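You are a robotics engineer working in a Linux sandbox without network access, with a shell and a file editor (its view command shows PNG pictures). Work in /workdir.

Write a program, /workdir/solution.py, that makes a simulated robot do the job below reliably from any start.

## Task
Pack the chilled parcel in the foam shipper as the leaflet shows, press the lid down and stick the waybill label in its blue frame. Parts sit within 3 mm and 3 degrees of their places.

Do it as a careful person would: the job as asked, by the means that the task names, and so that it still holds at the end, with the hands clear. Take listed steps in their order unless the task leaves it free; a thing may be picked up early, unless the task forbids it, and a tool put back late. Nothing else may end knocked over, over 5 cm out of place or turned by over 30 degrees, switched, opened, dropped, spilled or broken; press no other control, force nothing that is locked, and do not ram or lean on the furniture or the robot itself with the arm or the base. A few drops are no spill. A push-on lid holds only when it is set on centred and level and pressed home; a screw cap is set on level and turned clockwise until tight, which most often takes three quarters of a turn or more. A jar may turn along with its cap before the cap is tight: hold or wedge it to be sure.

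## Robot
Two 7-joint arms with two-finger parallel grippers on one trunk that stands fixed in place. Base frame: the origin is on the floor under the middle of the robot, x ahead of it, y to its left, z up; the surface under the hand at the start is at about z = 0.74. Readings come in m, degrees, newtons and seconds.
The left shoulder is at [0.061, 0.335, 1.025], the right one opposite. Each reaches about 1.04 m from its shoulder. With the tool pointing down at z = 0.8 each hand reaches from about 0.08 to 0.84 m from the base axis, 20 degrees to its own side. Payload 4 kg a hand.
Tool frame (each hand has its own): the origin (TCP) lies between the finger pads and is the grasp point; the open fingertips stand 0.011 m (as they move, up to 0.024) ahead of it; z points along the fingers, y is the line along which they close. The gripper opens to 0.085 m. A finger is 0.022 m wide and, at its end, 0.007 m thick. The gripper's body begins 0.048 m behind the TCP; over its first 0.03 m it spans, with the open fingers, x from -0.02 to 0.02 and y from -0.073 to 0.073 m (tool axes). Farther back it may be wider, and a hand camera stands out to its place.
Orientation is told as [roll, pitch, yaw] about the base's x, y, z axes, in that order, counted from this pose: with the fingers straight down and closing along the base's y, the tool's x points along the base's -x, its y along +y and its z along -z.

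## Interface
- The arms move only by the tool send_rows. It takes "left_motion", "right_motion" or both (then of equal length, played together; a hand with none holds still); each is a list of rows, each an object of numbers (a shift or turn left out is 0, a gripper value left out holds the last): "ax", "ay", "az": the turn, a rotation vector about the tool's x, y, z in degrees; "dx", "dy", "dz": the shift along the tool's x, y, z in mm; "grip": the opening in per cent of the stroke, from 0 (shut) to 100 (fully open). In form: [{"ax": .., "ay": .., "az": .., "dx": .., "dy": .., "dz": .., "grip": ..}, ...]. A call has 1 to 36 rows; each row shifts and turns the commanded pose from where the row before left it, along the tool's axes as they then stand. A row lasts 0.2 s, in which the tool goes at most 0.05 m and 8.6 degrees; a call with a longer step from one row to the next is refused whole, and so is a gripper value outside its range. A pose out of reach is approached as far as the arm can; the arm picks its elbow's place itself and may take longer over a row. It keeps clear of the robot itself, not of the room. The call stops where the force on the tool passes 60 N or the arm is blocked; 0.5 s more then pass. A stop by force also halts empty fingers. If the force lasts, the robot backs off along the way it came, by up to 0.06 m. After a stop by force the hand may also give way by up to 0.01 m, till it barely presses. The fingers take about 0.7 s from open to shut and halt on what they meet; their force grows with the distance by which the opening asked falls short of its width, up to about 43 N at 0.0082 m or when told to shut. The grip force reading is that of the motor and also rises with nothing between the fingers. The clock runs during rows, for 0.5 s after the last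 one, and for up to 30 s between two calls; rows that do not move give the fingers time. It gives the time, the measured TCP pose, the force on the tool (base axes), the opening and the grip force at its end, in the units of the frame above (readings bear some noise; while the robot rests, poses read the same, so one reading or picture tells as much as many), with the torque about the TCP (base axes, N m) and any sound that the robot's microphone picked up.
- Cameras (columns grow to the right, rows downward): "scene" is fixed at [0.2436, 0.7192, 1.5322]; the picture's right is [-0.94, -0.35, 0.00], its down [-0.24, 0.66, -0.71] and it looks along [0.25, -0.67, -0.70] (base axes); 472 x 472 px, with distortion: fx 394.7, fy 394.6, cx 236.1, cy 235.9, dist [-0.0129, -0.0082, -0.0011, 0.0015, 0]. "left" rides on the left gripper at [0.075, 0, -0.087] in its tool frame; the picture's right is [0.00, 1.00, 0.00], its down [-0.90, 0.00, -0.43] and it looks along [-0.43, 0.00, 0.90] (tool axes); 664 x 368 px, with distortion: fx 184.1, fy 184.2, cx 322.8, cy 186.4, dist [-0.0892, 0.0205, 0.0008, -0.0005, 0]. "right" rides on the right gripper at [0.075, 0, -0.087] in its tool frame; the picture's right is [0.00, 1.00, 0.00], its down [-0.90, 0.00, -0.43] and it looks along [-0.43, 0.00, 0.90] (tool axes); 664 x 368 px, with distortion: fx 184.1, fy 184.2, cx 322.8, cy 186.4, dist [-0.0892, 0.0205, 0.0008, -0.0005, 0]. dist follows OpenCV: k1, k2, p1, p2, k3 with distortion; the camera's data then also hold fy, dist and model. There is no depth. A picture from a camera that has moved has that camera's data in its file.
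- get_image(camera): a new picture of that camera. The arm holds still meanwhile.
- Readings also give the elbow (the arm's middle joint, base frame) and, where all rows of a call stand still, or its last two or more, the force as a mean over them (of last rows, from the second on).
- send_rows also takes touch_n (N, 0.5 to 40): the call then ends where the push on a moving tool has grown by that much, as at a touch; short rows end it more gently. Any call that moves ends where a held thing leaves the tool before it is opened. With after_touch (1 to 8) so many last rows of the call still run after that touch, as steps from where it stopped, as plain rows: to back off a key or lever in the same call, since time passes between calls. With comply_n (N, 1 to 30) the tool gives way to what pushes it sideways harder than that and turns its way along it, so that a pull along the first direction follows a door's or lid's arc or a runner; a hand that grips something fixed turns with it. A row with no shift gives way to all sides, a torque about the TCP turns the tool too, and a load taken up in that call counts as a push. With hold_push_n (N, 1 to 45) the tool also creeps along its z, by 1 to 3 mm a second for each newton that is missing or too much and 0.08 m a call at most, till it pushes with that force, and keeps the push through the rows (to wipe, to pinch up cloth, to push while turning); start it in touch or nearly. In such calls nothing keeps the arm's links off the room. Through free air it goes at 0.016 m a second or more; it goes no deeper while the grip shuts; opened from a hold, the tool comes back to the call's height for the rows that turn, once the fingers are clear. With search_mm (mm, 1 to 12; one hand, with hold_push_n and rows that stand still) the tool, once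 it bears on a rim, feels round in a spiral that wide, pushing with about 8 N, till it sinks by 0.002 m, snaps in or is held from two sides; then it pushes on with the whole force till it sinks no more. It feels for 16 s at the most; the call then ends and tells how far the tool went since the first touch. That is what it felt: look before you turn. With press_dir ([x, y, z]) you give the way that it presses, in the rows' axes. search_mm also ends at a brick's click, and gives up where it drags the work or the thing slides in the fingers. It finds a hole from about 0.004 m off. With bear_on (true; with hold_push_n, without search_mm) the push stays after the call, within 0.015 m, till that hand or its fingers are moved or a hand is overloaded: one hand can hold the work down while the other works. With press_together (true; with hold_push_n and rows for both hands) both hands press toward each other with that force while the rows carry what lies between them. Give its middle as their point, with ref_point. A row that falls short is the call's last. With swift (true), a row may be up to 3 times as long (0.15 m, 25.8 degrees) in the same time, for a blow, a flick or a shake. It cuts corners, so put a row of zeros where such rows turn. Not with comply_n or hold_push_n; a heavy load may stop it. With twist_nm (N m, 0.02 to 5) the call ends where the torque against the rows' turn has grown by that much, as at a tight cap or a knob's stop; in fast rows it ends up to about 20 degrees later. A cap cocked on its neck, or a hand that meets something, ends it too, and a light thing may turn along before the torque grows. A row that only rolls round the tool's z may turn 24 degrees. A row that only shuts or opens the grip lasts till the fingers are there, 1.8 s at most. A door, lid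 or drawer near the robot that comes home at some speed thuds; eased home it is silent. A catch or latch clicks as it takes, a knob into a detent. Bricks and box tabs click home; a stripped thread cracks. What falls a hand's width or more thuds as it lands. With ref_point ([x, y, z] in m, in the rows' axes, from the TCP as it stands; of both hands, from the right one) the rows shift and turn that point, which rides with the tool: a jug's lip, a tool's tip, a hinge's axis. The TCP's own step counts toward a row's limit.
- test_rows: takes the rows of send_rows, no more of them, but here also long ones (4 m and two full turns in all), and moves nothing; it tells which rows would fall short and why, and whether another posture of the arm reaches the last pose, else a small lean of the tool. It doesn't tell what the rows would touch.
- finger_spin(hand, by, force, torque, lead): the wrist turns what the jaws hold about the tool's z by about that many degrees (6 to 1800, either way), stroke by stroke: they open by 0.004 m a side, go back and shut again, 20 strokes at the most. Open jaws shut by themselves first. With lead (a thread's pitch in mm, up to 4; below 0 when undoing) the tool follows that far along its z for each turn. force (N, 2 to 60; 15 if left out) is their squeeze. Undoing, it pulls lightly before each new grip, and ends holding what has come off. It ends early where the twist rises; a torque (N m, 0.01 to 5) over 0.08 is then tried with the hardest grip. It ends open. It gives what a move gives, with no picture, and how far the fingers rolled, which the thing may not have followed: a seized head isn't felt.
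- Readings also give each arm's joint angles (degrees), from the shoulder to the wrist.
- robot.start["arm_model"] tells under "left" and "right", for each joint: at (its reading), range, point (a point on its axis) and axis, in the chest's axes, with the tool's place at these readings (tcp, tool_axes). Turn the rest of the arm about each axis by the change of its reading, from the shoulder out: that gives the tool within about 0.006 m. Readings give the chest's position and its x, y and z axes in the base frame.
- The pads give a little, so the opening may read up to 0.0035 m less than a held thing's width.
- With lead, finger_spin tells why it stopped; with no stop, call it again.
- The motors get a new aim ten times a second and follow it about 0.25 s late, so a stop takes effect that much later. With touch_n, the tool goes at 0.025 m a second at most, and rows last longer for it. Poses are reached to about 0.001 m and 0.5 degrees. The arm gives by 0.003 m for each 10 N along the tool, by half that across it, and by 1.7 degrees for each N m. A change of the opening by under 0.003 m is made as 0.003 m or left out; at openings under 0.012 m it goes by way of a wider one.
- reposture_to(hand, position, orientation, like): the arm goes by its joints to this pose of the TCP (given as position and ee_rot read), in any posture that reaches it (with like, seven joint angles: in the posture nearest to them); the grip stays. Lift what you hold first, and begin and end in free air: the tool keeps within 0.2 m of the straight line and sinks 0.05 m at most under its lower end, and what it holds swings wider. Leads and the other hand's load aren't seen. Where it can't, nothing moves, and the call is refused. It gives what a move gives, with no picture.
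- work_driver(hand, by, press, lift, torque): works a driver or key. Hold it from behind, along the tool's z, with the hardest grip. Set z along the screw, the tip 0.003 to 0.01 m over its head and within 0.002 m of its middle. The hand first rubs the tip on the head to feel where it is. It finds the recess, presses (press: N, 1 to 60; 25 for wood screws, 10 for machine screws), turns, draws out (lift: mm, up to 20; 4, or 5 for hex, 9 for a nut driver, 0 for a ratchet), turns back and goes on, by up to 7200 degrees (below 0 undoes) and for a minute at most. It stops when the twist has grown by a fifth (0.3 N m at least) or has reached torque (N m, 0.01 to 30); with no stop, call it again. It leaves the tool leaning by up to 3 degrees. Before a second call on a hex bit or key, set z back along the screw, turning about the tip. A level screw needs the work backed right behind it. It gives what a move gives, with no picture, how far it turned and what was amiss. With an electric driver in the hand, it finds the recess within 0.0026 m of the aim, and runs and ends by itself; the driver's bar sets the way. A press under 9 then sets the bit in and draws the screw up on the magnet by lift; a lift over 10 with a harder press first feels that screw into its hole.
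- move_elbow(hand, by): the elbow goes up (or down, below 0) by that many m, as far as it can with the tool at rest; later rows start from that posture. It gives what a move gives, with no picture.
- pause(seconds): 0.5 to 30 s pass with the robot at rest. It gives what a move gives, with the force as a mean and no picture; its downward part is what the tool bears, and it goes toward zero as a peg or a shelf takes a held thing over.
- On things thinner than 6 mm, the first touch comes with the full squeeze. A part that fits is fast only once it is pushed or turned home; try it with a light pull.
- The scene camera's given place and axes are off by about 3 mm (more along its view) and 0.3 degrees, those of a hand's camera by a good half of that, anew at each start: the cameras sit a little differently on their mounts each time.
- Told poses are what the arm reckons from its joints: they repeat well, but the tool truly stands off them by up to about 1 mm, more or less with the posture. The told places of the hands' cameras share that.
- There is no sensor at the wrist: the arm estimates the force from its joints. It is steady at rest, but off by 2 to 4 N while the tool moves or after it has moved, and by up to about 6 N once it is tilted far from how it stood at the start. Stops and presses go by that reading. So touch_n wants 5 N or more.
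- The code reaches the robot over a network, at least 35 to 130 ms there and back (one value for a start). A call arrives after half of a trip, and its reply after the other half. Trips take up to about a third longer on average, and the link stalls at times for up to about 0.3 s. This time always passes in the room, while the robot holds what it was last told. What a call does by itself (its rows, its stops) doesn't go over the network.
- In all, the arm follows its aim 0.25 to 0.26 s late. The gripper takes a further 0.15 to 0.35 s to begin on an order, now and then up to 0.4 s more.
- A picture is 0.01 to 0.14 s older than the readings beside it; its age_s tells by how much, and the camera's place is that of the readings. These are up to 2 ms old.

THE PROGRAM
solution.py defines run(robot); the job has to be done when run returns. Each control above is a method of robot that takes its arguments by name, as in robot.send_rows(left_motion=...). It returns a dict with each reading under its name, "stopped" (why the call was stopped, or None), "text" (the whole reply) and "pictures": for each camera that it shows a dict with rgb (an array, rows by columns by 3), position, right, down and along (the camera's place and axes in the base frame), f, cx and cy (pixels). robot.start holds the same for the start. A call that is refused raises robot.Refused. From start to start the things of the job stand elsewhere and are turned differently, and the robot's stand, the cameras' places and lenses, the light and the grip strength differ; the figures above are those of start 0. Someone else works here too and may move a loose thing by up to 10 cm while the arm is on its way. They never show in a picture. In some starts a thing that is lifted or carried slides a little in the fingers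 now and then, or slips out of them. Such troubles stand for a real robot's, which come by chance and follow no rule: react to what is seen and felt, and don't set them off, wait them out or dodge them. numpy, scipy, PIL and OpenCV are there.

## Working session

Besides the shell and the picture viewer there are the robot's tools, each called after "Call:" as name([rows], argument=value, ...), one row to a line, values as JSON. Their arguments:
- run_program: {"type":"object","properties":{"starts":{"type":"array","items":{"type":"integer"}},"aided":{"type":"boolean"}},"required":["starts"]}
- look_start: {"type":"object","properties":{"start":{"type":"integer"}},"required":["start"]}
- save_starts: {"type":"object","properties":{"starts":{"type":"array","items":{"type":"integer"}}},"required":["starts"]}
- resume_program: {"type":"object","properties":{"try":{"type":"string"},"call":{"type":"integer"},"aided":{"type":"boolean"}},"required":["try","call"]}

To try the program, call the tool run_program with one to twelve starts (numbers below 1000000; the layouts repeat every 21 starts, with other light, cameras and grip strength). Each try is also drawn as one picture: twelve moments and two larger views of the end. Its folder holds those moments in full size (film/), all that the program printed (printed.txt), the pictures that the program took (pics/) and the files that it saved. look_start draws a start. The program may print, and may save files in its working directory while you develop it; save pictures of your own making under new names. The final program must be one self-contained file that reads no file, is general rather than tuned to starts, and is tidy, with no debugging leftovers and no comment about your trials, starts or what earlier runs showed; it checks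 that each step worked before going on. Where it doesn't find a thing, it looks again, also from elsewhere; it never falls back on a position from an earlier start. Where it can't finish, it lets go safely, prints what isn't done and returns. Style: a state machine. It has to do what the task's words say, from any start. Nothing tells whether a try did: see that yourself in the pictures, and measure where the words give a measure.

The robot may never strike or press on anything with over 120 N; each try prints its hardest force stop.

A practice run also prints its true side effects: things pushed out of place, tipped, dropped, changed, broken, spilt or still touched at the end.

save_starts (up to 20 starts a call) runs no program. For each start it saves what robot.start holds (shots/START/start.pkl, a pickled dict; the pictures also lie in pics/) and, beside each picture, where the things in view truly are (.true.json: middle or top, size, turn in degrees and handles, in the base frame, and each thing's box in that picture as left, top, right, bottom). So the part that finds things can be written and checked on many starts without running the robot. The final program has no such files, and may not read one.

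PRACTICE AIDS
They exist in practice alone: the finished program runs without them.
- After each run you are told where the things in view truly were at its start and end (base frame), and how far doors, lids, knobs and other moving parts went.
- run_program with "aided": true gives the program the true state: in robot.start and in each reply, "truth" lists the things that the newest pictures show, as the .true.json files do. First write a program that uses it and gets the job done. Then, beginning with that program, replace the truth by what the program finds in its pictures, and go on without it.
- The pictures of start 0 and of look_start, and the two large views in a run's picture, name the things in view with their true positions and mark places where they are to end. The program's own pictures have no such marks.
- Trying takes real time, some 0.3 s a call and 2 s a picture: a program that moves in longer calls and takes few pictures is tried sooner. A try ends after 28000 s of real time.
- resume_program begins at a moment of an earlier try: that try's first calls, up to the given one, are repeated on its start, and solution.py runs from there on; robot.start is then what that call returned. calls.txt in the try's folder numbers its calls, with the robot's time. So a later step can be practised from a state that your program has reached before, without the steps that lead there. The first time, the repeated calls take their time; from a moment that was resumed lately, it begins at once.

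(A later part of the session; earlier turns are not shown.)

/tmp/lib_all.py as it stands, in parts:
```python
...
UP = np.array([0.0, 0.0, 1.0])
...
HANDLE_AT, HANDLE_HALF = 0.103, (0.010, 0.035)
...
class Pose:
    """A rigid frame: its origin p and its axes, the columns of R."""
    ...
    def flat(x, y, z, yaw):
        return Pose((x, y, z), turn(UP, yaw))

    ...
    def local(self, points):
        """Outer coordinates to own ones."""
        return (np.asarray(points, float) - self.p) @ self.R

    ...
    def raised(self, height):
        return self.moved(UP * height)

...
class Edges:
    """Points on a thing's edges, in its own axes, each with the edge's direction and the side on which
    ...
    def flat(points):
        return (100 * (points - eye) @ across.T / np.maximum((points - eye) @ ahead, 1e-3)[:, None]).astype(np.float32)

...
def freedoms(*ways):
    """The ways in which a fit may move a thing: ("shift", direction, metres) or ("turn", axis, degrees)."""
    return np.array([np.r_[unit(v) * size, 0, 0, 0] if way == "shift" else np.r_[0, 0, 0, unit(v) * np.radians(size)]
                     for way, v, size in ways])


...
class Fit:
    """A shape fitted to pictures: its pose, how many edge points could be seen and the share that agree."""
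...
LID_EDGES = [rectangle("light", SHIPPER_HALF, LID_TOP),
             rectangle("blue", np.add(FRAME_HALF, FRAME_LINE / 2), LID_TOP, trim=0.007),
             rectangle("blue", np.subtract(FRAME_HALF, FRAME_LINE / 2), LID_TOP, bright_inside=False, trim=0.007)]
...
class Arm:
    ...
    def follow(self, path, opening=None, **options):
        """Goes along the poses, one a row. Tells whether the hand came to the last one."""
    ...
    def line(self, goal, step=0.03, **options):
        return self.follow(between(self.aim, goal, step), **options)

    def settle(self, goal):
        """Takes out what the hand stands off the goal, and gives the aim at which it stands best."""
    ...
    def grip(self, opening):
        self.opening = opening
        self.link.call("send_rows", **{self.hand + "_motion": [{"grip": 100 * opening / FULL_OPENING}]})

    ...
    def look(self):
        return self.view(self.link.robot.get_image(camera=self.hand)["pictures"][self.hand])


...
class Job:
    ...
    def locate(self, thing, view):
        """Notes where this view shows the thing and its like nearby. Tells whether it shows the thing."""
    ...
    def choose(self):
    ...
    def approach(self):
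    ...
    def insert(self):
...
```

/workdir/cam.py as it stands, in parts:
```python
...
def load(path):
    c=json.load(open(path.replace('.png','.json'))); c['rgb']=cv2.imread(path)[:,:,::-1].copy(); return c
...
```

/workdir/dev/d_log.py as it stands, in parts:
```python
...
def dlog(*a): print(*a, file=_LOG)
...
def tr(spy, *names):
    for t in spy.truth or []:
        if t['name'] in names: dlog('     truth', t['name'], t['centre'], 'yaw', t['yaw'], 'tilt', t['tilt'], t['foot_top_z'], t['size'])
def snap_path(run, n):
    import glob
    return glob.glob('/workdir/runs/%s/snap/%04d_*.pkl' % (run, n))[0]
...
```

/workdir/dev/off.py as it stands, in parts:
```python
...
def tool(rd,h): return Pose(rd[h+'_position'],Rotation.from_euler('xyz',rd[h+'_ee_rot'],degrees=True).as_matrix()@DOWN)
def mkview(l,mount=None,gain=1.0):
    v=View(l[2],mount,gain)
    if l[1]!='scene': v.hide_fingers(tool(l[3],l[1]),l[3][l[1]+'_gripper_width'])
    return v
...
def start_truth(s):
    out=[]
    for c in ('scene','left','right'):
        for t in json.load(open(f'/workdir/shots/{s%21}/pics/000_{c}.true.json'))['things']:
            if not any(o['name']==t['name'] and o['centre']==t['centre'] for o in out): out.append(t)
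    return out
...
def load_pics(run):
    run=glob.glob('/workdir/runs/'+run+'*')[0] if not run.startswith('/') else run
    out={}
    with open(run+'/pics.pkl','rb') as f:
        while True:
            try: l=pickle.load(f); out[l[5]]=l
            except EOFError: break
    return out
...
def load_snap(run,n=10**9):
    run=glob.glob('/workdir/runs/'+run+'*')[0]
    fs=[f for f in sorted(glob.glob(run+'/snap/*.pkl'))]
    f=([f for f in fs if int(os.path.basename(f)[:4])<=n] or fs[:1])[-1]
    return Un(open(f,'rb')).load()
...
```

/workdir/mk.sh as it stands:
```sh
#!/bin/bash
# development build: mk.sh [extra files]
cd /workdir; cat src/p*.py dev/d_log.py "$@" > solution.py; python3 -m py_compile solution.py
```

View /workdir/start0/pics/000_scene.png

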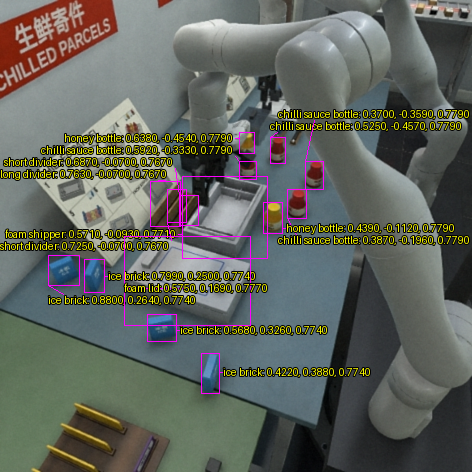

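```bash
cd /workdir && cut -c1-220 runs/010_start3/log.txt | tail -45; echo; cut -c1-220 runs/011_start3/log.txt | tail -75
```

```text
  #267 t465.3 send_ l n10 [0.3749, 0.117, 0.951] F [0.7, 0.2, -1.4] w 0.0129 34.4 q [31, 16, -4, 107, 2, 58, 51] 
  #268 t466.3 send_ l n2 [0.3762, 0.12, 0.9521] F [0.7, -0.7, -0.4] w 0.0129 34.9 q [31, 16, -3, 106, 2, 58, 51] 
  #269 pic left | true-believed tool [-0.4, 2.0, 0.7] yaw -0.1 tilt 0 | shipper [1.9, 0.6] 0.2
     fit[check_hold] share 0.24 n209 shift [-0.4, 0.0, -0.1] turn 0.2
     fit[sight_shipper] share 0.97 n100 shift [-0.2, 0.8, 0.0] turn 0.0
  #270 t474.4 send_ r n36 [0.3842, -0.1082, 0.9167] F [4.4, 3.1, 0.3] w 0.0847 0.0 q [11, 13, 1, 140, 89, -31, 136] 
  #271 t476.0 send_ r n5 [0.3807, -0.0697, 0.9048] F [3.9, 1.9, 0.8] w 0.0847 0.0 q [7, 26, 0, 127, 109, -48, 142] 
  #272 t477.2 send_ l n3 [0.379, 0.0702, 0.9519] F [-0.2, 1.1, 0.0] w 0.0125 35.4 q [37, 20, -3, 101, 1, 59, 46] 
  #273 t480.6 send_ l n14 [0.3791, 0.071, 0.8906] F [0.3, 0.7, 0.4] w 0.0125 34.5 q [37, 25, -3, 107, 2, 49, 45] 
  #274 t481.6 send_ l n2 [0.3794, 0.07, 0.8907] F [0.2, 0.3, 1.0] w 0.0125 35.3 q [37, 25, -3, 106, 2, 49, 45] 
entry
  #275 pic right | true-believed tool [-0.5, 2.2, 0.3] yaw -0.1 tilt 0 | shipper [2.1, -0.2] 0.1
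     truth foam shipper [0.484, 0.077, 0.771] yaw 4.0 tilt 0 [0.74, 0.803] [0.273, 0.156, 0.063]
     truth foam lid [0.48, 0.078, 0.845] yaw 4.0 tilt 0 [0.807, 0.883] [0.273, 0.156, 0.074]
  #276 t484.1 send_ l n13 [0.3799, 0.0708, 0.8799] F [1.8, 0.3, 1.4] w 0.0125 35.6 q [37, 26, -3, 107, 2, 47, 45] stopped in row 9 (left hand): the force on the tool changed by as much as was asked; the commanded pose no
touch
  #277 pic right | true-believed tool [-0.6, 1.7, -0.5] yaw -0.1 tilt 0 | shipper [2.1, -0.2] 0.1
     truth foam shipper [0.484, 0.077, 0.77] yaw 4.0 tilt 0 [0.739, 0.802] [0.273, 0.156, 0.063]
     truth foam lid [0.481, 0.079, 0.835] yaw 4.0 tilt 0 [0.797, 0.873] [0.273, 0.156, 0.074]
  #278 t485.4 send_ l n1 [0.3754, 0.0703, 0.879] F [-4.1, -0.5, 0.3] w 0.0194 3.1 q [37, 26, -3, 108, 2, 47, 45] 
open 0.018
  #279 pic right | true-believed tool [0.5, 4.0, -3.1] yaw 0.1 tilt 0 | shipper [15.1, 0.8] 0.1
     truth foam shipper [0.497, 0.078, 0.771] yaw 4.0 tilt 1 [0.737, 0.804] [0.273, 0.156, 0.063]
     truth foam lid [0.474, 0.077, 0.836] yaw 4.0 tilt 0 [0.798, 0.874] [0.273, 0.156, 0.074]
  #280 t487.6 send_ l n1 [0.373, 0.0707, 0.8791] F [-1.0, -0.1, 0.0] w 0.0243 0.7 q [37, 26, -3, 108, 2, 47, 45] 
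open 0.024
  #281 pic right | true-believed tool [-0.3, 4.4, -4.3] yaw 0.2 tilt 1 | shipper [56.1, 4.8] 0.1
     truth foam shipper [0.538, 0.082, 0.771] yaw 4.0 tilt 0 [0.74, 0.803] [0.273, 0.156, 0.063]
     truth foam lid [0.471, 0.078, 0.837] yaw 4.0 tilt 1 [0.797, 0.877] [0.273, 0.156, 0.074]
  #282 t488.9 send_ l n1 [0.3735, 0.0701, 0.8793] F [-0.4, 0.3, -0.4] w 0.0365 1.1 q [37, 26, -3, 108, 2, 47, 45] 
open 0.036
  #283 pic right | true-believed tool [-0.3, 10.0, -5.1] yaw 0.2 tilt 1 | shipper [56.1, 4.8] 0.1
     truth foam shipper [0.538, 0.082, 0.771] yaw 4.0 tilt 0 [0.74, 0.803] [0.273, 0.156, 0.063]
     truth foam lid [0.466, 0.077, 0.838] yaw 4.0 tilt 1 [0.798, 0.877] [0.273, 0.156, 0.074]
  #284 t489.9 send_ l n2 [0.3785, 0.0707, 0.89] F [-3.0, 1.8, -0.6] w 0.0369 1.0 q [36, 25, -3, 107, 2, 49, 46] 
up
  #285 pic right | true-believed tool [0.1, 11.1, 0.9] yaw 0.1 tilt 2 | shipper [56.1, 4.8] 0.1
     truth foam shipper [0.538, 0.082, 0.771] yaw 4.0 tilt 0 [0.74, 0.803] [0.273, 0.156, 0.063]
     truth foam lid [0.47, 0.077, 0.843] yaw 4.0 tilt 2 [0.802, 0.884] [0.273, 0.156, 0.074]
  #286 t491.0 send_ l n2 [0.3793, 0.0714, 0.9098] F [0.1, -0.1, -0.8] w 0.0365 1.0 q [36, 23, -4, 105, 2, 52, 46] 
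up
  #287 pic right | true-believed tool [0.9, 14.0, 9.9] yaw -0.1 tilt 6 | shipper [56.1, 4.8] 0.1
     truth foam shipper [0.538, 0.082, 0.771] yaw 4.0 tilt 0 [0.74, 0.803] [0.273, 0.156, 0.063]
     truth foam lid [0.468, 0.077, 0.854] yaw 4.0 tilt 6 [0.802, 0.906] [0.273, 0.156, 0.074]
== end t491.0

  #271 t469.7 send_ l n4 [0.4834, 0.2719, 0.828] F [0.4, -0.4, 0.1] w 0.0198 5.6 q [9, 32, 2, 108, -1, 39, 85] 
held 0.0185
  #272 pic left | true-believed base [-2.7, 0.8, 2.0] yaw 0.7 tilt 0 | shipper [1.9, 0.6] 0.2
     truth foam lid [0.584, 0.27, 0.779] yaw -1.0 tilt 0 [0.742, 0.816] [0.273, 0.156, 0.074]
     torque [0.17, -0.06, -0.25]
  #273 t471.2 send_ l n4 [0.4853, 0.272, 0.8141] F [2.3, -1.2, 11.7] w 0.0209 9.1 q [9, 34, 2, 108, -1, 37, 85] 
  #274 t473.7 send_ l n1 [0.4856, 0.2721, 0.82] F [1.3, -0.7, -1.1] w 0.0365 0.1 q [9, 34, 2, 108, -1, 38, 85] 
  #275 t475.1 send_ l n1 [0.4855, 0.2721, 0.8202] F [1.2, -0.4, -0.5] w 0.0205 13.9 q [9, 34, 2, 108, -1, 38, 85] 
  #276 t477.2 send_ l n5 [0.4855, 0.2721, 0.8203] F [1.7, -1.0, -1.0] w 0.0182 4.8 q [9, 34, 2, 108, -1, 38, 85] 
  #277 t478.5 send_ l n4 [0.4827, 0.2716, 0.8281] F [0.5, 0.6, -1.4] w 0.0274 0.0 q [9, 32, 2, 108, -1, 39, 85] stopped in row 4 (left hand): the held thing left the tool; the commanded pose is now the measured one
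  #278 t479.9 send_ l n4 [0.4827, 0.2716, 0.8282] F [0.5, 0.5, -1.1] w 0.0194 8.7 q [9, 32, 2, 108, -1, 39, 85] 
held 0.0175
  #279 pic left | true-believed base [-2.7, 1.8, 0.0] yaw 0.7 tilt 0 | shipper [1.9, 0.6] 0.2
     truth foam lid [0.584, 0.271, 0.777] yaw -1.0 tilt 0 [0.74, 0.814] [0.273, 0.156, 0.074]
     torque [-0.14, -0.12, -0.08]
  #280 t481.3 send_ l n4 [0.4846, 0.2714, 0.8197] F [-2.3, 1.2, 24.0] w 0.0194 7.5 q [9, 34, 1, 108, -1, 38, 85] 
  #281 t483.6 send_ l n1 [0.4843, 0.2715, 0.82] F [0.6, 0.7, 0.3] w 0.0365 0.0 q [9, 34, 1, 108, -1, 38, 85] 
  #282 t485.3 send_ l n3 [0.4818, 0.2723, 0.8499] F [1.4, 0.5, -0.9] w 0.0851 0.0 q [8, 30, 1, 107, 0, 43, 84] 
  #283 t488.9 send_ l n15 [0.4838, 0.2721, 0.8527] F [0.2, -0.7, 0.2] w 0.0851 0.2 q [24, 31, 24, 107, -18, 46, 12] 
  #284 pic left | true-believed base [-1.7, 1.8, 0.0] yaw 0.7 tilt 0 | shipper [1.9, 0.6] 0.2
  #285 t491.1 send_ l n6 [0.4816, 0.2723, 0.8129] F [1.9, 0.0, 1.0] w 0.0851 0.1 q [23, 35, 22, 109, -20, 39, 13] 
open
  #286 pic left | true-believed base [1.0, 1.2, 0.0] yaw 0.3 tilt 0 | shipper [1.9, 0.6] 0.2
     truth foam lid [0.585, 0.271, 0.777] yaw -1.0 tilt 0 [0.74, 0.814] [0.273, 0.156, 0.074]
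  #287 t492.4 send_ l n1 [0.4816, 0.2723, 0.813] F [1.9, 0.1, 1.1] w 0.0695 0.8 q [23, 35, 22, 109, -20, 39, 13] 
  #288 t493.9 send_ l n5 [0.4816, 0.2723, 0.813] F [1.9, 0.2, 1.1] w 0.0695 1.3 q [23, 35, 22, 109, -20, 39, 13] 
  #289 t495.3 send_ l n4 [0.4815, 0.2725, 0.8333] F [0.8, -0.2, -1.4] w 0.0695 0.6 q [24, 33, 23, 108, -19, 42, 12] 
  #290 t496.7 send_ l n4 [0.4814, 0.2725, 0.8331] F [0.7, -0.2, -1.4] w 0.0695 0.6 q [24, 33, 23, 108, -19, 42, 12] 
held 0.0695
  #291 pic left | true-believed base [-1.0, 1.2, 10.0] yaw 0.3 tilt 4 | shipper [1.9, 0.6] 0.2
     truth foam lid [0.583, 0.271, 0.787] yaw -1.0 tilt 4 [0.74, 0.834] [0.273, 0.156, 0.074]
     torque [0.07, -0.05, -0.16]
  #292 t498.2 send_ l n4 [0.4815, 0.2722, 0.8134] F [1.0, -0.2, 2.4] w 0.0695 0.6 q [22, 35, 22, 109, -20, 39, 13] 
  #293 t499.4 send_ l n1 [0.4814, 0.2722, 0.8133] F [0.6, -0.3, 1.9] w 0.0851 0.0 q [22, 35, 22, 109, -20, 39, 13] 
  #294 t500.6 send_ l n1 [0.4814, 0.2722, 0.8136] F [0.4, -0.1, 2.6] w 0.0688 1.2 q [22, 35, 22, 109, -20, 39, 13] 
  #295 t502.2 send_ l n5 [0.4814, 0.2722, 0.8136] F [0.4, -0.2, 2.7] w 0.0688 1.3 q [22, 35, 22, 109, -20, 39, 13] 
  #296 t503.6 send_ l n4 [0.4816, 0.2724, 0.8336] F [0.7, 1.5, -1.6] w 0.0688 1.3 q [23, 33, 23, 108, -19, 42, 12] 
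  #297 t504.9 send_ l n4 [0.4816, 0.2724, 0.8334] F [0.8, 1.5, -1.7] w 0.0688 1.1 q [23, 33, 23, 108, -19, 42, 12] 
held 0.0685
  #298 pic left | true-believed base [-1.0, 1.2, 10.0] yaw 0.3 tilt 4 | shipper [1.9, 0.6] 0.2
     truth foam lid [0.583, 0.271, 0.787] yaw -1.0 tilt 4 [0.74, 0.833] [0.273, 0.156, 0.074]
     torque [-0.16, -0.04, -0.26]
  #299 t506.4 send_ l n4 [0.4816, 0.2723, 0.8136] F [1.5, 1.6, 2.3] w 0.0688 0.7 q [23, 35, 23, 109, -21, 40, 14] 
  #300 t507.6 send_ l n1 [0.4815, 0.2723, 0.8134] F [1.2, 1.7, 0.7] w 0.0851 0.0 q [23, 35, 23, 109, -21, 40, 14] 
  #301 t509.7 send_ l n1 [0.4815, 0.2727, 0.8127] F [1.1, 1.2, 0.3] w 0.0768 0.0 q [23, 35, 23, 110, -21, 39, 14] stopped in row 1 (left hand): the held thing left the tool; the commanded pose is now the measured one
  #302 t511.3 send_ l n5 [0.4814, 0.2726, 0.813] F [1.0, 0.9, 0.8] w 0.0676 0.8 q [23, 35, 23, 110, -21, 39, 14] 
  #303 t512.7 send_ l n4 [0.4819, 0.2725, 0.8326] F [1.1, -0.2, -1.3] w 0.0676 1.0 q [24, 33, 24, 108, -20, 42, 13] 
  #304 t514.1 send_ l n4 [0.4818, 0.2727, 0.8325] F [1.0, -0.1, -1.3] w 0.0676 1.2 q [24, 33, 24, 108, -20, 42, 13] 
held 0.0670
  #305 pic left | true-believed base [-1.0, 1.2, 10.0] yaw 0.3 tilt 4 | shipper [1.9, 0.6] 0.2
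     truth foam lid [0.583, 0.271, 0.787] yaw -1.0 tilt 4 [0.74, 0.834] [0.273, 0.156, 0.074]
     torque [0.01, -0.01, -0.24]
  #306 t515.5 send_ l n4 [0.4815, 0.2726, 0.8134] F [-0.2, -0.3, 2.5] w 0.068 2.2 q [23, 35, 23, 110, -21, 39, 14] 
  #307 t516.7 send_ l n1 [0.4814, 0.2726, 0.8131] F [0.0, -0.4, 0.7] w 0.0851 0.2 q [23, 35, 23, 110, -21, 39, 14] 
  #308 t517.9 send_ l n1 [0.4815, 0.2725, 0.8138] F [-0.5, -0.3, 3.2] w 0.0665 3.1 q [23, 35, 23, 110, -21, 39, 14] 
  #309 t520.1 send_ l n5 [0.4815, 0.2726, 0.813] F [1.3, -0.3, 1.2] w 0.0669 0.9 q [23, 35, 23, 110, -21, 39, 14] stopped in row 5 (left hand): the held thing left the tool; the commanded pose is now the measured one
  #310 t522.2 send_ l n4 [0.4815, 0.2724, 0.8329] F [1.3, 0.5, -1.5] w 0.0657 0.1 q [24, 33, 24, 109, -20, 42, 13] 
  #311 t523.6 send_ l n4 [0.4815, 0.2724, 0.833] F [1.3, 0.5, -1.4] w 0.0657 0.1 q [24, 33, 24, 109, -20, 42, 13] 
held 0.0650
  #312 pic left | true-believed base [-3.0, 0.2, 0.0] yaw 0.3 tilt 0 | shipper [1.9, 0.6] 0.2
     truth foam lid [0.581, 0.27, 0.777] yaw -1.0 tilt 0 [0.74, 0.814] [0.273, 0.156, 0.074]
     torque [-0.09, -0.13, -0.25]
  #313 t525.6 send_ l n4 [0.4823, 0.2729, 0.8159] F [0.8, 1.3, 7.9] w 0.0657 2.1 q [22, 35, 22, 109, -21, 40, 14] 
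  #314 t527.9 send_ l n1 [0.4823, 0.2731, 0.817] F [1.5, -0.2, 0.3] w 0.0851 0.0 q [22, 35, 22, 109, -21, 40, 14] 
  #315 t530.1 send_ l n1 [0.4827, 0.2728, 0.8203] F [0.0, 0.4, 6.3] w 0.0464 26.3 q [22, 34, 22, 109, -21, 40, 14] 
  #316 t532.2 send_ l n5 [0.483, 0.2729, 0.8209] F [-0.5, 0.6, 10.6] w 0.041 32.3 q [22, 34, 22, 109, -21, 40, 14] 
  #317 t533.6 send_ l n4 [0.4813, 0.2727, 0.8329] F [1.4, 0.6, -2.0] w 0.041 31.9 q [24, 33, 23, 108, -19, 43, 12] 
  #318 t535.0 send_ l n4 [0.4812, 0.2727, 0.8327] F [1.4, 0.6, -2.0] w 0.041 31.4 q [24, 33, 23, 108, -19, 42, 12] 
held 0.0000
  #319 pic left | true-believed base [-3.0, 1.2, 11.0] yaw 0.3 tilt 1 | shipper [1.9, 0.6] 0.2
     truth foam lid [0.581, 0.271, 0.788] yaw -1.0 tilt 1 [0.75, 0.827] [0.273, 0.156, 0.074]
     torque [-0.01, 0.16, -0.27]
  #320 t536.4 send_ l n4 [0.4818, 0.2729, 0.8208] F [-2.5, 1.6, 17.9] w 0.041 32.6 q [23, 34, 22, 109, -20, 40, 13] 
  #321 t538.4 send_ l n1 [0.4816, 0.2729, 0.8207] F [0.6, 0.4, 0.8] w 0.0847 0.0 q [23, 34, 22, 109, -20, 40, 13] 
== end t538.4
```

```bash
cd /workdir && cat shots/3/pics/000_left.true.json | python3 -c "
import json,sys
d=json.load(sys.stdin)
for k,v in d.items():
    if k!='things': print(k,v)
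for t in d['things']:
    if t['name'] in('foam lid','foam shipper','waybill label','label feeder'): print(t)
"; cat shots/3/pics/000_scene.true.json | python3 -c "
import json,sys
d=json.load(sys.stdin)
for t in d['things']:
    if t['name'] in('foam lid','foam shipper','waybill label','label feeder'): print(t)
"; ls runs/011_start3
```

```text
time_s 0.0
{'name': 'foam shipper', 'centre': [0.484, 0.077, 0.771], 'size': [0.273, 0.156, 0.063], 'yaw': 4.0, 'tilt': 0, 'foot_top_z': [0.74, 0.803], 'box': [187, 16, 324, 206]}
{'name': 'foam lid', 'centre': [0.588, 0.27, 0.777], 'size': [0.273, 0.156, 0.074], 'yaw': -2.0, 'tilt': 0, 'foot_top_z': [0.74, 0.814], 'box': [334, 104, 447, 248]}
{'name': 'waybill label', 'centre': [0.718, -0.24, 0.815], 'size': [0.092, 0.13, 0.0], 'yaw': -90.0, 'tilt': 0, 'foot_top_z': [0.815, 0.816], 'box': [98, 223, 165, 271]}
{'name': 'foam shipper', 'centre': [0.484, 0.077, 0.771], 'size': [0.273, 0.156, 0.063], 'yaw': 4.0, 'tilt': 0, 'foot_top_z': [0.74, 0.803], 'box': [213, 207, 340, 286]}
{'name': 'foam lid', 'centre': [0.588, 0.27, 0.777], 'size': [0.273, 0.156, 0.074], 'yaw': -2.0, 'tilt': 0, 'foot_top_z': [0.74, 0.814], 'box': [132, 244, 278, 347]}
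{'name': 'waybill label', 'centre': [0.718, -0.24, 0.815], 'size': [0.092, 0.13, 0.0], 'yaw': -90.0, 'tilt': 0, 'foot_top_z': [0.815, 0.816], 'box': [204, 134, 246, 156]}
calls.txt
film
film.png
log.txt
pics
pics.pkl
printed.txt
snap
solution.py
```

```bash
cd /workdir && cut -c1-220 runs/011_start3/log.txt | head -24; cat dev/t6.py; python3 - <<'E'
import sys; sys.path.insert(0,'dev')
from off import *
for s in range(20):
    T=start_truth(s)
    f=lambda n:[ (t['centre'][:2],t['yaw']) for t in T if t['name']==n][:1]
    print(s,f('foam shipper'),f('foam lid'),f('waybill label'))
E
```

```text
== choose #257 t451.7 
== approach #257 t451.7 lid left pitch 0 lean 0 depth 16 cost 0
  #258 t453.8 send_ l n7 [0.483, 0.2719, 0.8572] F [2.1, -0.1, 0.2] w 0.0395 0.0 q [10, 29, 3, 107, -2, 44, 85] 
  #259 pic left | true-believed base [1.4, 0.8, 0.0] yaw -0.2 tilt 0 | shipper [1.9, 0.6] 0.2
  #260 t455.8 send_ l n5 [0.4832, 0.2721, 0.8223] F [1.7, -0.5, 1.8] w 0.0395 0.1 q [10, 33, 2, 108, -2, 38, 85] 
  #261 t457.0 send_ l n1 [0.4833, 0.2721, 0.8226] F [1.6, -0.4, 2.0] w 0.0213 7.9 q [10, 33, 2, 108, -2, 38, 85] 
  #262 t458.6 send_ l n5 [0.4833, 0.2721, 0.8226] F [1.5, -0.6, 2.1] w 0.0201 3.9 q [10, 33, 2, 108, -2, 38, 85] 
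  #263 t460.0 send_ l n4 [0.4828, 0.2719, 0.8426] F [-0.4, 1.7, -2.5] w 0.0198 3.0 q [9, 31, 2, 107, -1, 42, 85] 
  #264 t461.4 send_ l n4 [0.4828, 0.2719, 0.8426] F [-0.4, 1.8, -2.4] w 0.0198 2.0 q [9, 31, 2, 107, -1, 42, 85] 
held 0.0195
  #265 pic left | true-believed base [-3.7, 0.8, 19.0] yaw 0.7 tilt 0 | shipper [1.9, 0.6] 0.2
     truth foam lid [0.583, 0.27, 0.796] yaw -1.0 tilt 0 [0.758, 0.834] [0.273, 0.156, 0.074]
     torque [-0.23, -0.25, -0.3]
  #266 t462.8 send_ l n4 [0.4831, 0.272, 0.8229] F [0.8, 0.6, 0.5] w 0.0194 1.9 q [9, 33, 2, 108, -1, 38, 85] 
  #267 t464.2 send_ l n1 [0.4831, 0.272, 0.8229] F [0.8, 0.7, 0.6] w 0.0361 0.0 q [9, 33, 2, 108, -1, 38, 85] 
  #268 t465.4 send_ l n1 [0.483, 0.272, 0.823] F [0.7, 0.5, 0.9] w 0.0213 11.5 q [9, 33, 2, 108, -1, 38, 85] 
  #269 t467.7 send_ l n5 [0.4832, 0.2719, 0.8231] F [0.5, 0.6, 0.6] w 0.027 0.1 q [9, 33, 2, 108, -1, 38, 85] 
  #270 t468.3 send_ l n4 [0.4833, 0.2719, 0.8282] F [0.5, -0.5, 0.1] w 0.0213 8.3 q [9, 32, 2, 108, -1, 39, 85] stopped in row 1 (left hand): the held thing left the tool; the commanded pose is now the measured one
  #271 t469.7 send_ l n4 [0.4834, 0.2719, 0.828] F [0.4, -0.4, 0.1] w 0.0198 5.6 q [9, 32, 2, 108, -1, 39, 85] 
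held 0.0185
  #272 pic left | true-believed base [-2.7, 0.8, 2.0] yaw 0.7 tilt 0 | shipper [1.9, 0.6] 0.2
     truth foam lid [0.584, 0.27, 0.779] yaw -1.0 tilt 0 [0.742, 0.816] [0.273, 0.156, 0.074]
     torque [0.17, -0.06, -0.25]
  #273 t471.2 send_ l n4 [0.4853, 0.272, 0.8141] F [2.3, -1.2, 11.7] w 0.0209 9.1 q [9, 34, 2, 108, -1, 37, 85] 
from t5 import *
link=Link(FakeRobot(19)); arms=[Arm(link,h) for h in HANDS]; room=true_room(19)
for t in room.things: print(t.kind.name,t.pose.p,round(t.pose.yaw))
t=room.one(LONG_DIVIDER); a=arms[1]; sh=room.one(SHIPPER)
o=[]
for g in GRASPS[LONG_DIVIDER]:
    tool=t.pose@g.tipped@g.tool
    o.append((a.kinematics.stretch(tool),a.kinematics.stretch(tool.raised(.04)),round(np.degrees(np.arcsin(g.tool.R[2,0]))),round(g.tipped.tilt),round(bearing(tool.R[:,0])),room.gaps(tool.at(hand_points(g.opening)),t).min(),[effort(room,a,sh.pose@PACKING[0].pose@Pose.flat(0,0,0,s)@g.tool,g.release,t) for s in (0,180)]))
for x in sorted(o)[:6]: print(x)
0 [([0.571, -0.093], -91.0)] [([0.575, 0.169], -1.0)] [([0.731, -0.323], -104.0)]
1 [([0.441, -0.019], 179.0)] [([0.399, 0.346], 25.0)] [([0.716, -0.232], -94.0)]
2 [([0.561, 0.026], -87.0)] [([0.639, 0.281], 0.0)] [([0.739, -0.231], -89.0)]
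3 [([0.484, 0.077], 4.0)] [([0.588, 0.27], -2.0)] [([0.718, -0.24], -90.0)]
4 [([0.556, 0.033], -90.0)] [([0.633, 0.271], -1.0)] [([0.737, -0.218], -88.0)]
5 [([0.539, -0.027], -95.0)] [([0.594, 0.226], 2.0)] [([0.711, -0.316], -105.0)]
6 [([0.619, -0.153], -87.0)] [([0.675, 0.131], 0.0)] [([0.777, -0.366], -84.0)]
7 [([0.536, -0.128], -89.0)] [([0.606, 0.12], 5.0)] [([0.781, -0.389], -88.0)]
8 [([0.396, -0.175], -155.0)] [([0.608, 0.068], -4.0)] [([0.705, -0.433], -122.0)]
9 [([0.397, -0.002], 4.0)] [([0.603, 0.227], -8.0)] [([0.731, -0.292], -89.0)]
10 [([0.421, -0.077], 6.0)] [([0.622, 0.157], 4.0)] [([0.74, -0.308], -92.0)]
11 [([0.581, -0.056], -87.0)] [([0.636, 0.184], -1.0)] [([0.768, -0.368], -66.0)]
12 [([0.504, 0.023], -13.0)] [([0.791, 0.478], 81.0)] [([0.785, -0.251], -105.0)]
13 [([0.579, -0.067], 85.0)] [([0.573, 0.196], 1.0)] [([0.723, -0.392], -91.0)]
14 [([0.505, -0.103], -91.0)] [([0.688, 0.155], 1.0)] [([0.768, -0.39], -90.0)]
15 [([0.585, 0.022], -88.0)] [([0.617, 0.276], -2.0)] [([0.778, -0.258], -98.0)]
16 [([0.578, -0.131], -91.0)] [([0.621, 0.141], 6.0)] [([0.729, -0.404], -93.0)]
17 [([0.56, 0.039], -90.0)] [([0.62, 0.278], 0.0)] [([0.736, -0.245], -88.0)]
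18 [([0.477, -0.037], -171.0)] [([0.53, 0.175], -8.0)] [([0.758, -0.33], -77.0)]
19 [([0.629, -0.02], -89.0)] [([0.667, 0.226], 2.0)] [([0.729, -0.34], -109.0)]
```

```bash
cd /workdir && cat > dev/x3.py <<'E'
RESUME=(snap_path('009_start3',257),'choose')
def HOOK(job,spy):
    job.choose(); plan=job.plan; arm=plan.arm; room=job.room
    job.approach(); lid=plan.thing
    def see(tag):
        dlog(tag); arm.look(); tr(spy,'foam lid')
    def trial(w):
        job.locate(lid,arm.look())
        pick=plan.pick(); arm.line(pick,0.01); arm.settle(pick)
        arm.grip(w); arm.follow([arm.aim]*4); see('gripped %.4f'%w)
        arm.line(pick.raised(0.04),0.006); arm.follow([arm.aim]*3); see('held %.4f'%w)
        arm.line(pick,0.007); arm.grip(0.036); arm.line(pick.raised(0.035))
    for w in (0.0245,0.0232,0.0224,0.0217,0.021,0.0203): trial(w)
E
./mk.sh dev/x3.py
```

```text
(no output)
```

Call:
resume_program(try="009_start3", call=257, aided=true)

```text
start 3: the program ran to its end; ended at 540 s after 76 calls; force stops 0; side effects: none; picture: runs/012_start3/film.png
truly, at the start (base frame, m): foam shipper middle [0.484, 0.077, 0.771], turned 4.0 degrees; long divider middle [0.763, 0.03, 0.767], turned -90.0 degrees; short divider middle [0.725, 0.03, 0.767], turned -90.0 degrees; short divider middle [0.687, 0.03, 0.767], turned -90.0 degrees; chilli sauce bottle middle [0.618, -0.098, 0.779], turned -72.0 degrees; honey bottle middle [0.698, -0.354, 0.779], turned -131.0 degrees; chilli sauce bottle middle [0.566, -0.194, 0.779], turned -36.0 degrees; chilli sauce bottle middle [0.453, -0.356, 0.779], turned 163.0 degrees; honey bottle middle [0.716, -0.128, 0.779], turned 111.0 degrees; chilli sauce bottle middle [0.425, -0.178, 0.779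], turned 45.0 degrees; ice brick middle [0.335, 0.349, 0.774], turned 142.0 degrees; ice brick middle [0.623, 0.437, 0.774], turned -33.0 degrees; ice brick middle [0.378, 0.236, 0.774], turned 121.0 degrees; ice brick middle [0.857, 0.391, 0.774], turned -126.0 degrees; foam lid middle [0.588, 0.27, 0.777], turned -2.0 degrees; waybill label middle [0.718, -0.24, 0.815], turned -90.0 degrees
truly, at the end (base frame, m): foam shipper middle [0.484, 0.077, 0.771], turned 4.0 degrees; long divider middle [0.483, 0.077, 0.777], turned 4.0 degrees; short divider middle [0.513, 0.079, 0.777], turned -86.0 degrees; short divider middle [0.453, 0.075, 0.777], turned -86.0 degrees; chilli sauce bottle middle [0.426, 0.043, 0.794], turned -68.0 degrees; honey bottle middle [0.482, 0.108, 0.794], turned -40.0 degrees; chilli sauce bottle middle [0.546, 0.051, 0.794], turned -31.0 degrees; chilli sauce bottle middle [0.543, 0.112, 0.794], turned 168.0 degrees; honey bottle middle [0.487, 0.047, 0.794], turned -163.0 degrees; chilli sauce bottle middle [0.423, 0.103, 0.794], turned 108.0 degrees; ice brick middle [0.373, 0.102, 0.789], turned -176.0 degrees; ice brick middle [0.594, 0.054, 0.789], turned -176.0 degrees; ice brick middle [0.378, 0.04, 0.789], turned 4.0 degrees; ice brick middle [0.589, 0.115, 0.789], turned -176.0 degrees; foam lid middle [0.564, 0.271, 0.777], turned 0.0 degrees; waybill label middle [0.718, -0.24, 0.815], turned -90.0 degrees
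```

```bash
cd /workdir && cat > dev/lidscale.py <<'E'
# lidscale.py run : fit of the lid's scale along its length in each picture
from off import *
run=sys.argv[1]; P=load_pics(run); S=load_snap(run if len(sys.argv)<3 else sys.argv[2])
for n,l in P.items():
    a=[a for a in S['arms'] if a.hand==l[1]]
    if not a: continue
    v=mkview(l,a[0].mount,a[0].gain); t=[t for t in l[4] if t['name']=='foam lid']
    if not t: continue
    t=t[0]; T=tool(l[3],l[1])
    pose=Pose.flat(*t['centre'][:2],t['centre'][2]-0.037,t['yaw'])
    h=np.array([HANDLE_AT*np.sign(pose.local(T.p)[0]),0,0]); best=[]
    for s in np.arange(0.6,1.04,0.01):
        E=[Edges(e.plane,(e.points-h)*[s,1,1]+h,e.along,e.bright) for e in LID_EDGES]
        free=freedoms(("shift",(1,0,0),0.001),("shift",(0,1,0),0.002),("shift",UP,0.002),("turn",UP,2),("turn",pose.R[:,1],3))
        f=Fit(lambda eye:E,pose,[v],free,reaches=(4,2,2)); best.append((round(f.share,2),round(s,2),round(f.pose.tilt,1)))
    print(n,l[3][l[1]+'_gripper_width'],t['centre'],t['tilt'],sorted(best)[::-1][:3])
E
grep -v "^  #.*pic" runs/012_start3/log.txt | cut -c1-200 | sed 's/q \[[^]]*\]//' | head -100; cd dev; python3 lidscale.py 012 009_start3
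```

```text
== choose #257 t451.7 
== approach #257 t451.7 lid left pitch 0 lean 0 depth 16 cost 0
  #258 t453.7 send_ l n7 [0.483, 0.2724, 0.8572] F [1.5, -0.1, 0.6] w 0.0395 0.0  
  #261 t456.1 send_ l n5 [0.4831, 0.272, 0.8221] F [1.0, 0.5, 0.6] w 0.0395 0.1  
  #262 t457.1 send_ l n2 [0.4838, 0.2721, 0.8223] F [0.4, -0.2, -0.1] w 0.0395 0.0  
  #263 t458.3 send_ l n1 [0.4838, 0.272, 0.8223] F [0.5, -0.1, -0.2] w 0.0247 0.1  
  #264 t459.9 send_ l n5 [0.4838, 0.272, 0.8223] F [0.4, 0.0, -0.1] w 0.0247 0.0  
gripped 0.0245
     truth foam lid [0.586, 0.27, 0.777] yaw -2.0 tilt 0 [0.74, 0.814] [0.273, 0.156, 0.074]
  #266 t462.2 send_ l n8 [0.4828, 0.2715, 0.8629] F [1.4, -0.2, 0.1] w 0.0247 0.1  
  #267 t463.6 send_ l n4 [0.4828, 0.2715, 0.8629] F [1.5, -0.2, 0.1] w 0.0247 0.0  
held 0.0245
     truth foam lid [0.585, 0.27, 0.777] yaw -2.0 tilt 0 [0.74, 0.814] [0.273, 0.156, 0.074]
  #269 t465.7 send_ l n7 [0.4827, 0.272, 0.822] F [0.1, -1.2, 0.4] w 0.0247 0.0  
  #270 t466.9 send_ l n1 [0.4827, 0.272, 0.8221] F [0.2, -1.2, 0.4] w 0.0357 0.2  
  #271 t468.0 send_ l n3 [0.4831, 0.2718, 0.8573] F [1.3, 0.1, -0.7] w 0.0357 0.2  
  #273 t470.1 send_ l n5 [0.4787, 0.2728, 0.8224] F [2.7, 0.0, 0.4] w 0.0357 0.1  
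  #274 t471.0 send_ l n2 [0.4799, 0.2721, 0.8214] F [1.6, 1.2, 1.2] w 0.0357 0.0  
  #275 t472.4 send_ l n1 [0.4799, 0.2721, 0.8214] F [1.5, 1.0, 1.2] w 0.0228 0.1  
  #276 t474.0 send_ l n5 [0.4799, 0.272, 0.8214] F [1.5, 1.0, 1.1] w 0.0228 0.1  
gripped 0.0232
     truth foam lid [0.581, 0.27, 0.777] yaw -2.0 tilt 0 [0.74, 0.814] [0.273, 0.156, 0.074]
  #278 t476.3 send_ l n8 [0.4789, 0.2715, 0.8627] F [1.6, 0.5, -1.8] w 0.0228 0.1  
  #279 t477.7 send_ l n4 [0.4788, 0.2717, 0.8628] F [1.5, 0.5, -1.8] w 0.0228 0.0  
held 0.0232
     truth foam lid [0.581, 0.27, 0.777] yaw -2.0 tilt 0 [0.74, 0.814] [0.273, 0.156, 0.074]
  #281 t479.8 send_ l n7 [0.479, 0.2717, 0.8221] F [0.6, 0.3, 1.4] w 0.0228 0.0  
  #282 t481.0 send_ l n1 [0.4789, 0.2717, 0.822] F [0.6, 0.3, 1.5] w 0.0357 0.1  
  #283 t482.1 send_ l n3 [0.4788, 0.2718, 0.8572] F [0.0, -0.8, -1.0] w 0.0357 0.1  
  #285 t484.1 send_ l n5 [0.4746, 0.2719, 0.8221] F [1.1, 0.6, -0.6] w 0.0357 0.1  
  #286 t485.1 send_ l n2 [0.4759, 0.2722, 0.8219] F [1.5, 0.4, -0.8] w 0.0357 0.0  
  #287 t486.3 send_ l n1 [0.4759, 0.2722, 0.8218] F [1.8, 0.5, -0.9] w 0.0228 0.2  
  #288 t487.9 send_ l n5 [0.4759, 0.2722, 0.8218] F [1.8, 0.6, -0.9] w 0.0228 0.0  
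gripped 0.0224
     truth foam lid [0.577, 0.27, 0.777] yaw -2.0 tilt 0 [0.74, 0.814] [0.273, 0.156, 0.074]
  #290 t490.2 send_ l n8 [0.4747, 0.2719, 0.8619] F [1.3, 1.6, -1.7] w 0.0228 0.0  
  #291 t491.6 send_ l n4 [0.4746, 0.2718, 0.8617] F [1.3, 1.7, -1.8] w 0.0228 0.0  
held 0.0224
     truth foam lid [0.576, 0.27, 0.777] yaw -2.0 tilt 0 [0.74, 0.814] [0.273, 0.156, 0.074]
  #293 t493.7 send_ l n7 [0.4745, 0.2715, 0.8213] F [0.0, 0.1, 1.1] w 0.0228 0.1  
  #294 t494.9 send_ l n1 [0.4745, 0.2715, 0.8213] F [0.1, 0.1, 1.3] w 0.0357 0.1  
  #295 t496.1 send_ l n3 [0.4746, 0.2711, 0.8568] F [2.7, 0.2, -1.5] w 0.0357 0.1  
  #297 t498.1 send_ l n5 [0.4709, 0.2723, 0.8214] F [1.0, -0.8, 1.2] w 0.0357 0.0  
  #298 t499.0 send_ l n2 [0.4709, 0.2723, 0.8214] F [1.1, -0.8, 1.4] w 0.0357 0.0  
  #299 t500.0 send_ l n2 [0.4717, 0.2725, 0.8227] F [0.8, -0.1, 0.5] w 0.0357 0.1  
  #300 t501.0 send_ l n2 [0.4715, 0.2726, 0.8217] F [1.3, 0.3, 0.8] w 0.0357 0.0  
  #301 t502.2 send_ l n1 [0.4715, 0.2726, 0.8218] F [1.3, 0.3, 0.8] w 0.022 0.8  
  #302 t503.8 send_ l n5 [0.4715, 0.2726, 0.8218] F [1.4, 0.1, 0.8] w 0.022 0.4  
gripped 0.0217
     truth foam lid [0.573, 0.271, 0.777] yaw -1.0 tilt 0 [0.74, 0.814] [0.273, 0.156, 0.074]
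  #304 t506.1 send_ l n8 [0.471, 0.2722, 0.862] F [1.2, 1.0, 0.0] w 0.0224 1.3  
  #305 t507.5 send_ l n4 [0.4709, 0.2722, 0.8617] F [1.2, 1.1, 0.0] w 0.0224 1.3  
held 0.0217
     truth foam lid [0.569, 0.271, 0.808] yaw -1.0 tilt 5 [0.76, 0.856] [0.273, 0.156, 0.074]
  #307 t509.6 send_ l n7 [0.4705, 0.2721, 0.8214] F [1.8, 0.9, -0.7] w 0.022 0.3  
  #308 t510.8 send_ l n1 [0.4706, 0.272, 0.8214] F [1.9, 0.8, -0.5] w 0.0361 0.0  
  #309 t511.9 send_ l n3 [0.471, 0.2716, 0.8567] F [1.0, 1.7, -1.8] w 0.0361 0.1  
  #311 t513.9 send_ l n5 [0.4667, 0.2718, 0.8216] F [1.4, 0.7, 0.2] w 0.0361 0.1  
  #312 t514.9 send_ l n2 [0.4675, 0.2721, 0.8218] F [1.0, 0.4, 0.1] w 0.0361 0.1  
  #313 t515.9 send_ l n1 [0.4675, 0.2721, 0.8218] F [0.7, 0.3, -0.2] w 0.022 2.3  
  #314 t517.5 send_ l n5 [0.4675, 0.2721, 0.8218] F [0.8, 0.3, -0.1] w 0.0217 1.5  
gripped 0.0210
     truth foam lid [0.568, 0.271, 0.777] yaw -1.0 tilt 0 [0.74, 0.814] [0.273, 0.156, 0.074]
  #316 t519.8 send_ l n8 [0.4665, 0.2712, 0.8615] F [0.7, 0.2, -2.3] w 0.0217 1.1  
  #317 t521.1 send_ l n4 [0.4665, 0.2713, 0.8614] F [0.8, 0.2, -2.4] w 0.0217 0.9  
held 0.0210
     truth foam lid [0.566, 0.271, 0.811] yaw 0.0 tilt 3 [0.767, 0.855] [0.273, 0.156, 0.074]
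  #319 t523.2 send_ l n7 [0.4668, 0.2717, 0.8215] F [1.7, 0.4, 2.8] w 0.0213 0.9  
  #320 t524.4 send_ l n1 [0.4667, 0.2717, 0.8214] F [1.8, 0.6, 1.4] w 0.0365 0.2  
  #321 t525.6 send_ l n3 [0.4665, 0.2716, 0.8563] F [1.6, 0.3, -0.7] w 0.0365 0.0  
  #323 t527.6 send_ l n5 [0.4628, 0.2712, 0.8213] F [2.7, -0.6, 1.2] w 0.0365 0.0  
  #324 t528.6 send_ l n2 [0.4636, 0.2719, 0.8222] F [2.2, -0.9, 0.4] w 0.0365 0.1  
  #325 t530.0 send_ l n1 [0.4637, 0.2719, 0.8223] F [2.3, -0.8, 0.5] w 0.0217 4.1  
  #326 t531.5 send_ l n5 [0.4637, 0.2719, 0.8224] F [2.1, -0.8, 0.6] w 0.0213 1.7  
gripped 0.0203
     truth foam lid [0.565, 0.271, 0.777] yaw 0.0 tilt 0 [0.74, 0.814] [0.273, 0.156, 0.074]
  #328 t533.8 send_ l n8 [0.4626, 0.2712, 0.8612] F [-0.6, -0.3, -2.1] w 0.0209 1.2  
  #329 t535.2 send_ l n4 [0.4624, 0.2712, 0.861] F [-0.7, -0.1, -2.2] w 0.0209 1.3  
held 0.0203
     truth foam lid [0.562, 0.271, 0.812] yaw 0.0 tilt 2 [0.771, 0.854] [0.273, 0.156, 0.074]
  #331 t537.3 send_ l n7 [0.4631, 0.2713, 0.8215] F [0.7, 0.5, 3.0] w 0.0209 1.5  stopped in row 7 (left hand): the held thing left the tool; the commanded pose is now th
  #332 t538.5 send_ l n1 [0.463, 0.2713, 0.8214] F [0.6, 0.2, 1.0] w 0.0357 0.0  
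  #333 t539.6 send_ l n3 [0.4633, 0.2706, 0.8571] F [0.4, 1.1, -0.3] w 0.0357 0.0  
== end t539.6
259 0.0395 [0.588, 0.27, 0.777] 0 [(0.89, np.float64(1.0), 0.3), (0.86, np.float64(1.01), 0.1), (0.82, np.float64(0.99), 0.7)]
260 0.0395 [0.588, 0.27, 0.777] 0 [(0.91, np.float64(1.0), 0.3), (0.89, np.float64(1.01), 0.0), (0.8, np.float64(0.99), 0.6)]
265 0.0247 [0.586, 0.27, 0.777] 0 [(0.75, np.float64(1.0), 0.5), (0.72, np.float64(1.01), 0.2), (0.67, np.float64(0.99), 0.6)]
268 0.0247 [0.585, 0.27, 0.777] 0 [(0.96, np.float64(1.0), 0.1), (0.92, np.float64(1.01), 0.3), (0.86, np.float64(1.02), 0.4)]
272 0.0357 [0.584, 0.27, 0.777] 0 [(0.93, np.float64(1.0), 0.2), (0.9, np.float64(1.01), 0.1), (0.85, np.float64(0.99), 0.5)]
277 0.0228 [0.581, 0.27, 0.777] 0 [(0.78, np.float64(1.0), 0.6), (0.71, np.float64(1.01), 0.3), (0.66, np.float64(0.99), 0.5)]
280 0.0228 [0.581, 0.27, 0.777] 0 [(0.98, np.float64(1.0), 0.0), (0.94, np.float64(1.01), 0.2), (0.91, np.float64(1.02), 0.4)]
284 0.0357 [0.58, 0.27, 0.777] 0 [(0.94, np.float64(1.0), 0.2), (0.93, np.float64(1.01), 0.1), (0.82, np.float64(0.99), 0.6)]
289 0.0228 [0.577, 0.27, 0.777] 0 [(0.77, np.float64(1.0), 0.5), (0.73, np.float64(1.01), 0.3), (0.66, np.float64(0.99), 0.5)]
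292 0.0228 [0.576, 0.27, 0.777] 0 [(0.95, np.float64(1.0), 0.1), (0.9, np.float64(1.01), 0.1), (0.85, np.float64(1.02), 0.2)]
296 0.0357 [0.576, 0.27, 0.777] 0 [(0.94, np.float64(1.01), 0.1), (0.93, np.float64(1.0), 0.3), (0.82, np.float64(0.99), 0.7)]
303 0.022 [0.573, 0.271, 0.777] 0 [(0.74, np.float64(0.99), 0.5), (0.72, np.float64(1.0), 0.3), (0.7, np.float64(1.01), 0.0)]
306 0.0224 [0.569, 0.271, 0.808] 5 [(0.64, np.float64(0.97), 3.3), (0.57, np.float64(1.0), 3.0), (0.57, np.float64(0.92), 1.8)]
310 0.0361 [0.572, 0.271, 0.777] 0 [(0.92, np.float64(1.01), 0.1), (0.88, np.float64(1.0), 0.3), (0.79, np.float64(0.99), 0.7)]
315 0.0217 [0.568, 0.271, 0.777] 0 [(0.76, np.float64(0.97), 0.6), (0.72, np.float64(0.98), 0.3), (0.66, np.float64(0.99), 0.3)]
318 0.0217 [0.566, 0.271, 0.811] 3 [(0.66, np.float64(0.94), 1.0), (0.64, np.float64(0.93), 0.8), (0.59, np.float64(0.92), 0.4)]
322 0.0365 [0.568, 0.271, 0.777] 0 [(0.92, np.float64(1.0), 0.2), (0.91, np.float64(1.01), 0.0), (0.76, np.float64(0.99), 0.7)]
327 0.0213 [0.565, 0.271, 0.777] 0 [(0.74, np.float64(0.96), 0.4), (0.74, np.float64(0.95), 0.6), (0.69, np.float64(0.97), 0.1)]
330 0.0209 [0.562, 0.271, 0.812] 2 [(0.76, np.float64(0.94), 2.1), (0.74, np.float64(0.93), 2.0), (0.65, np.float64(0.92), 2.0)]
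```

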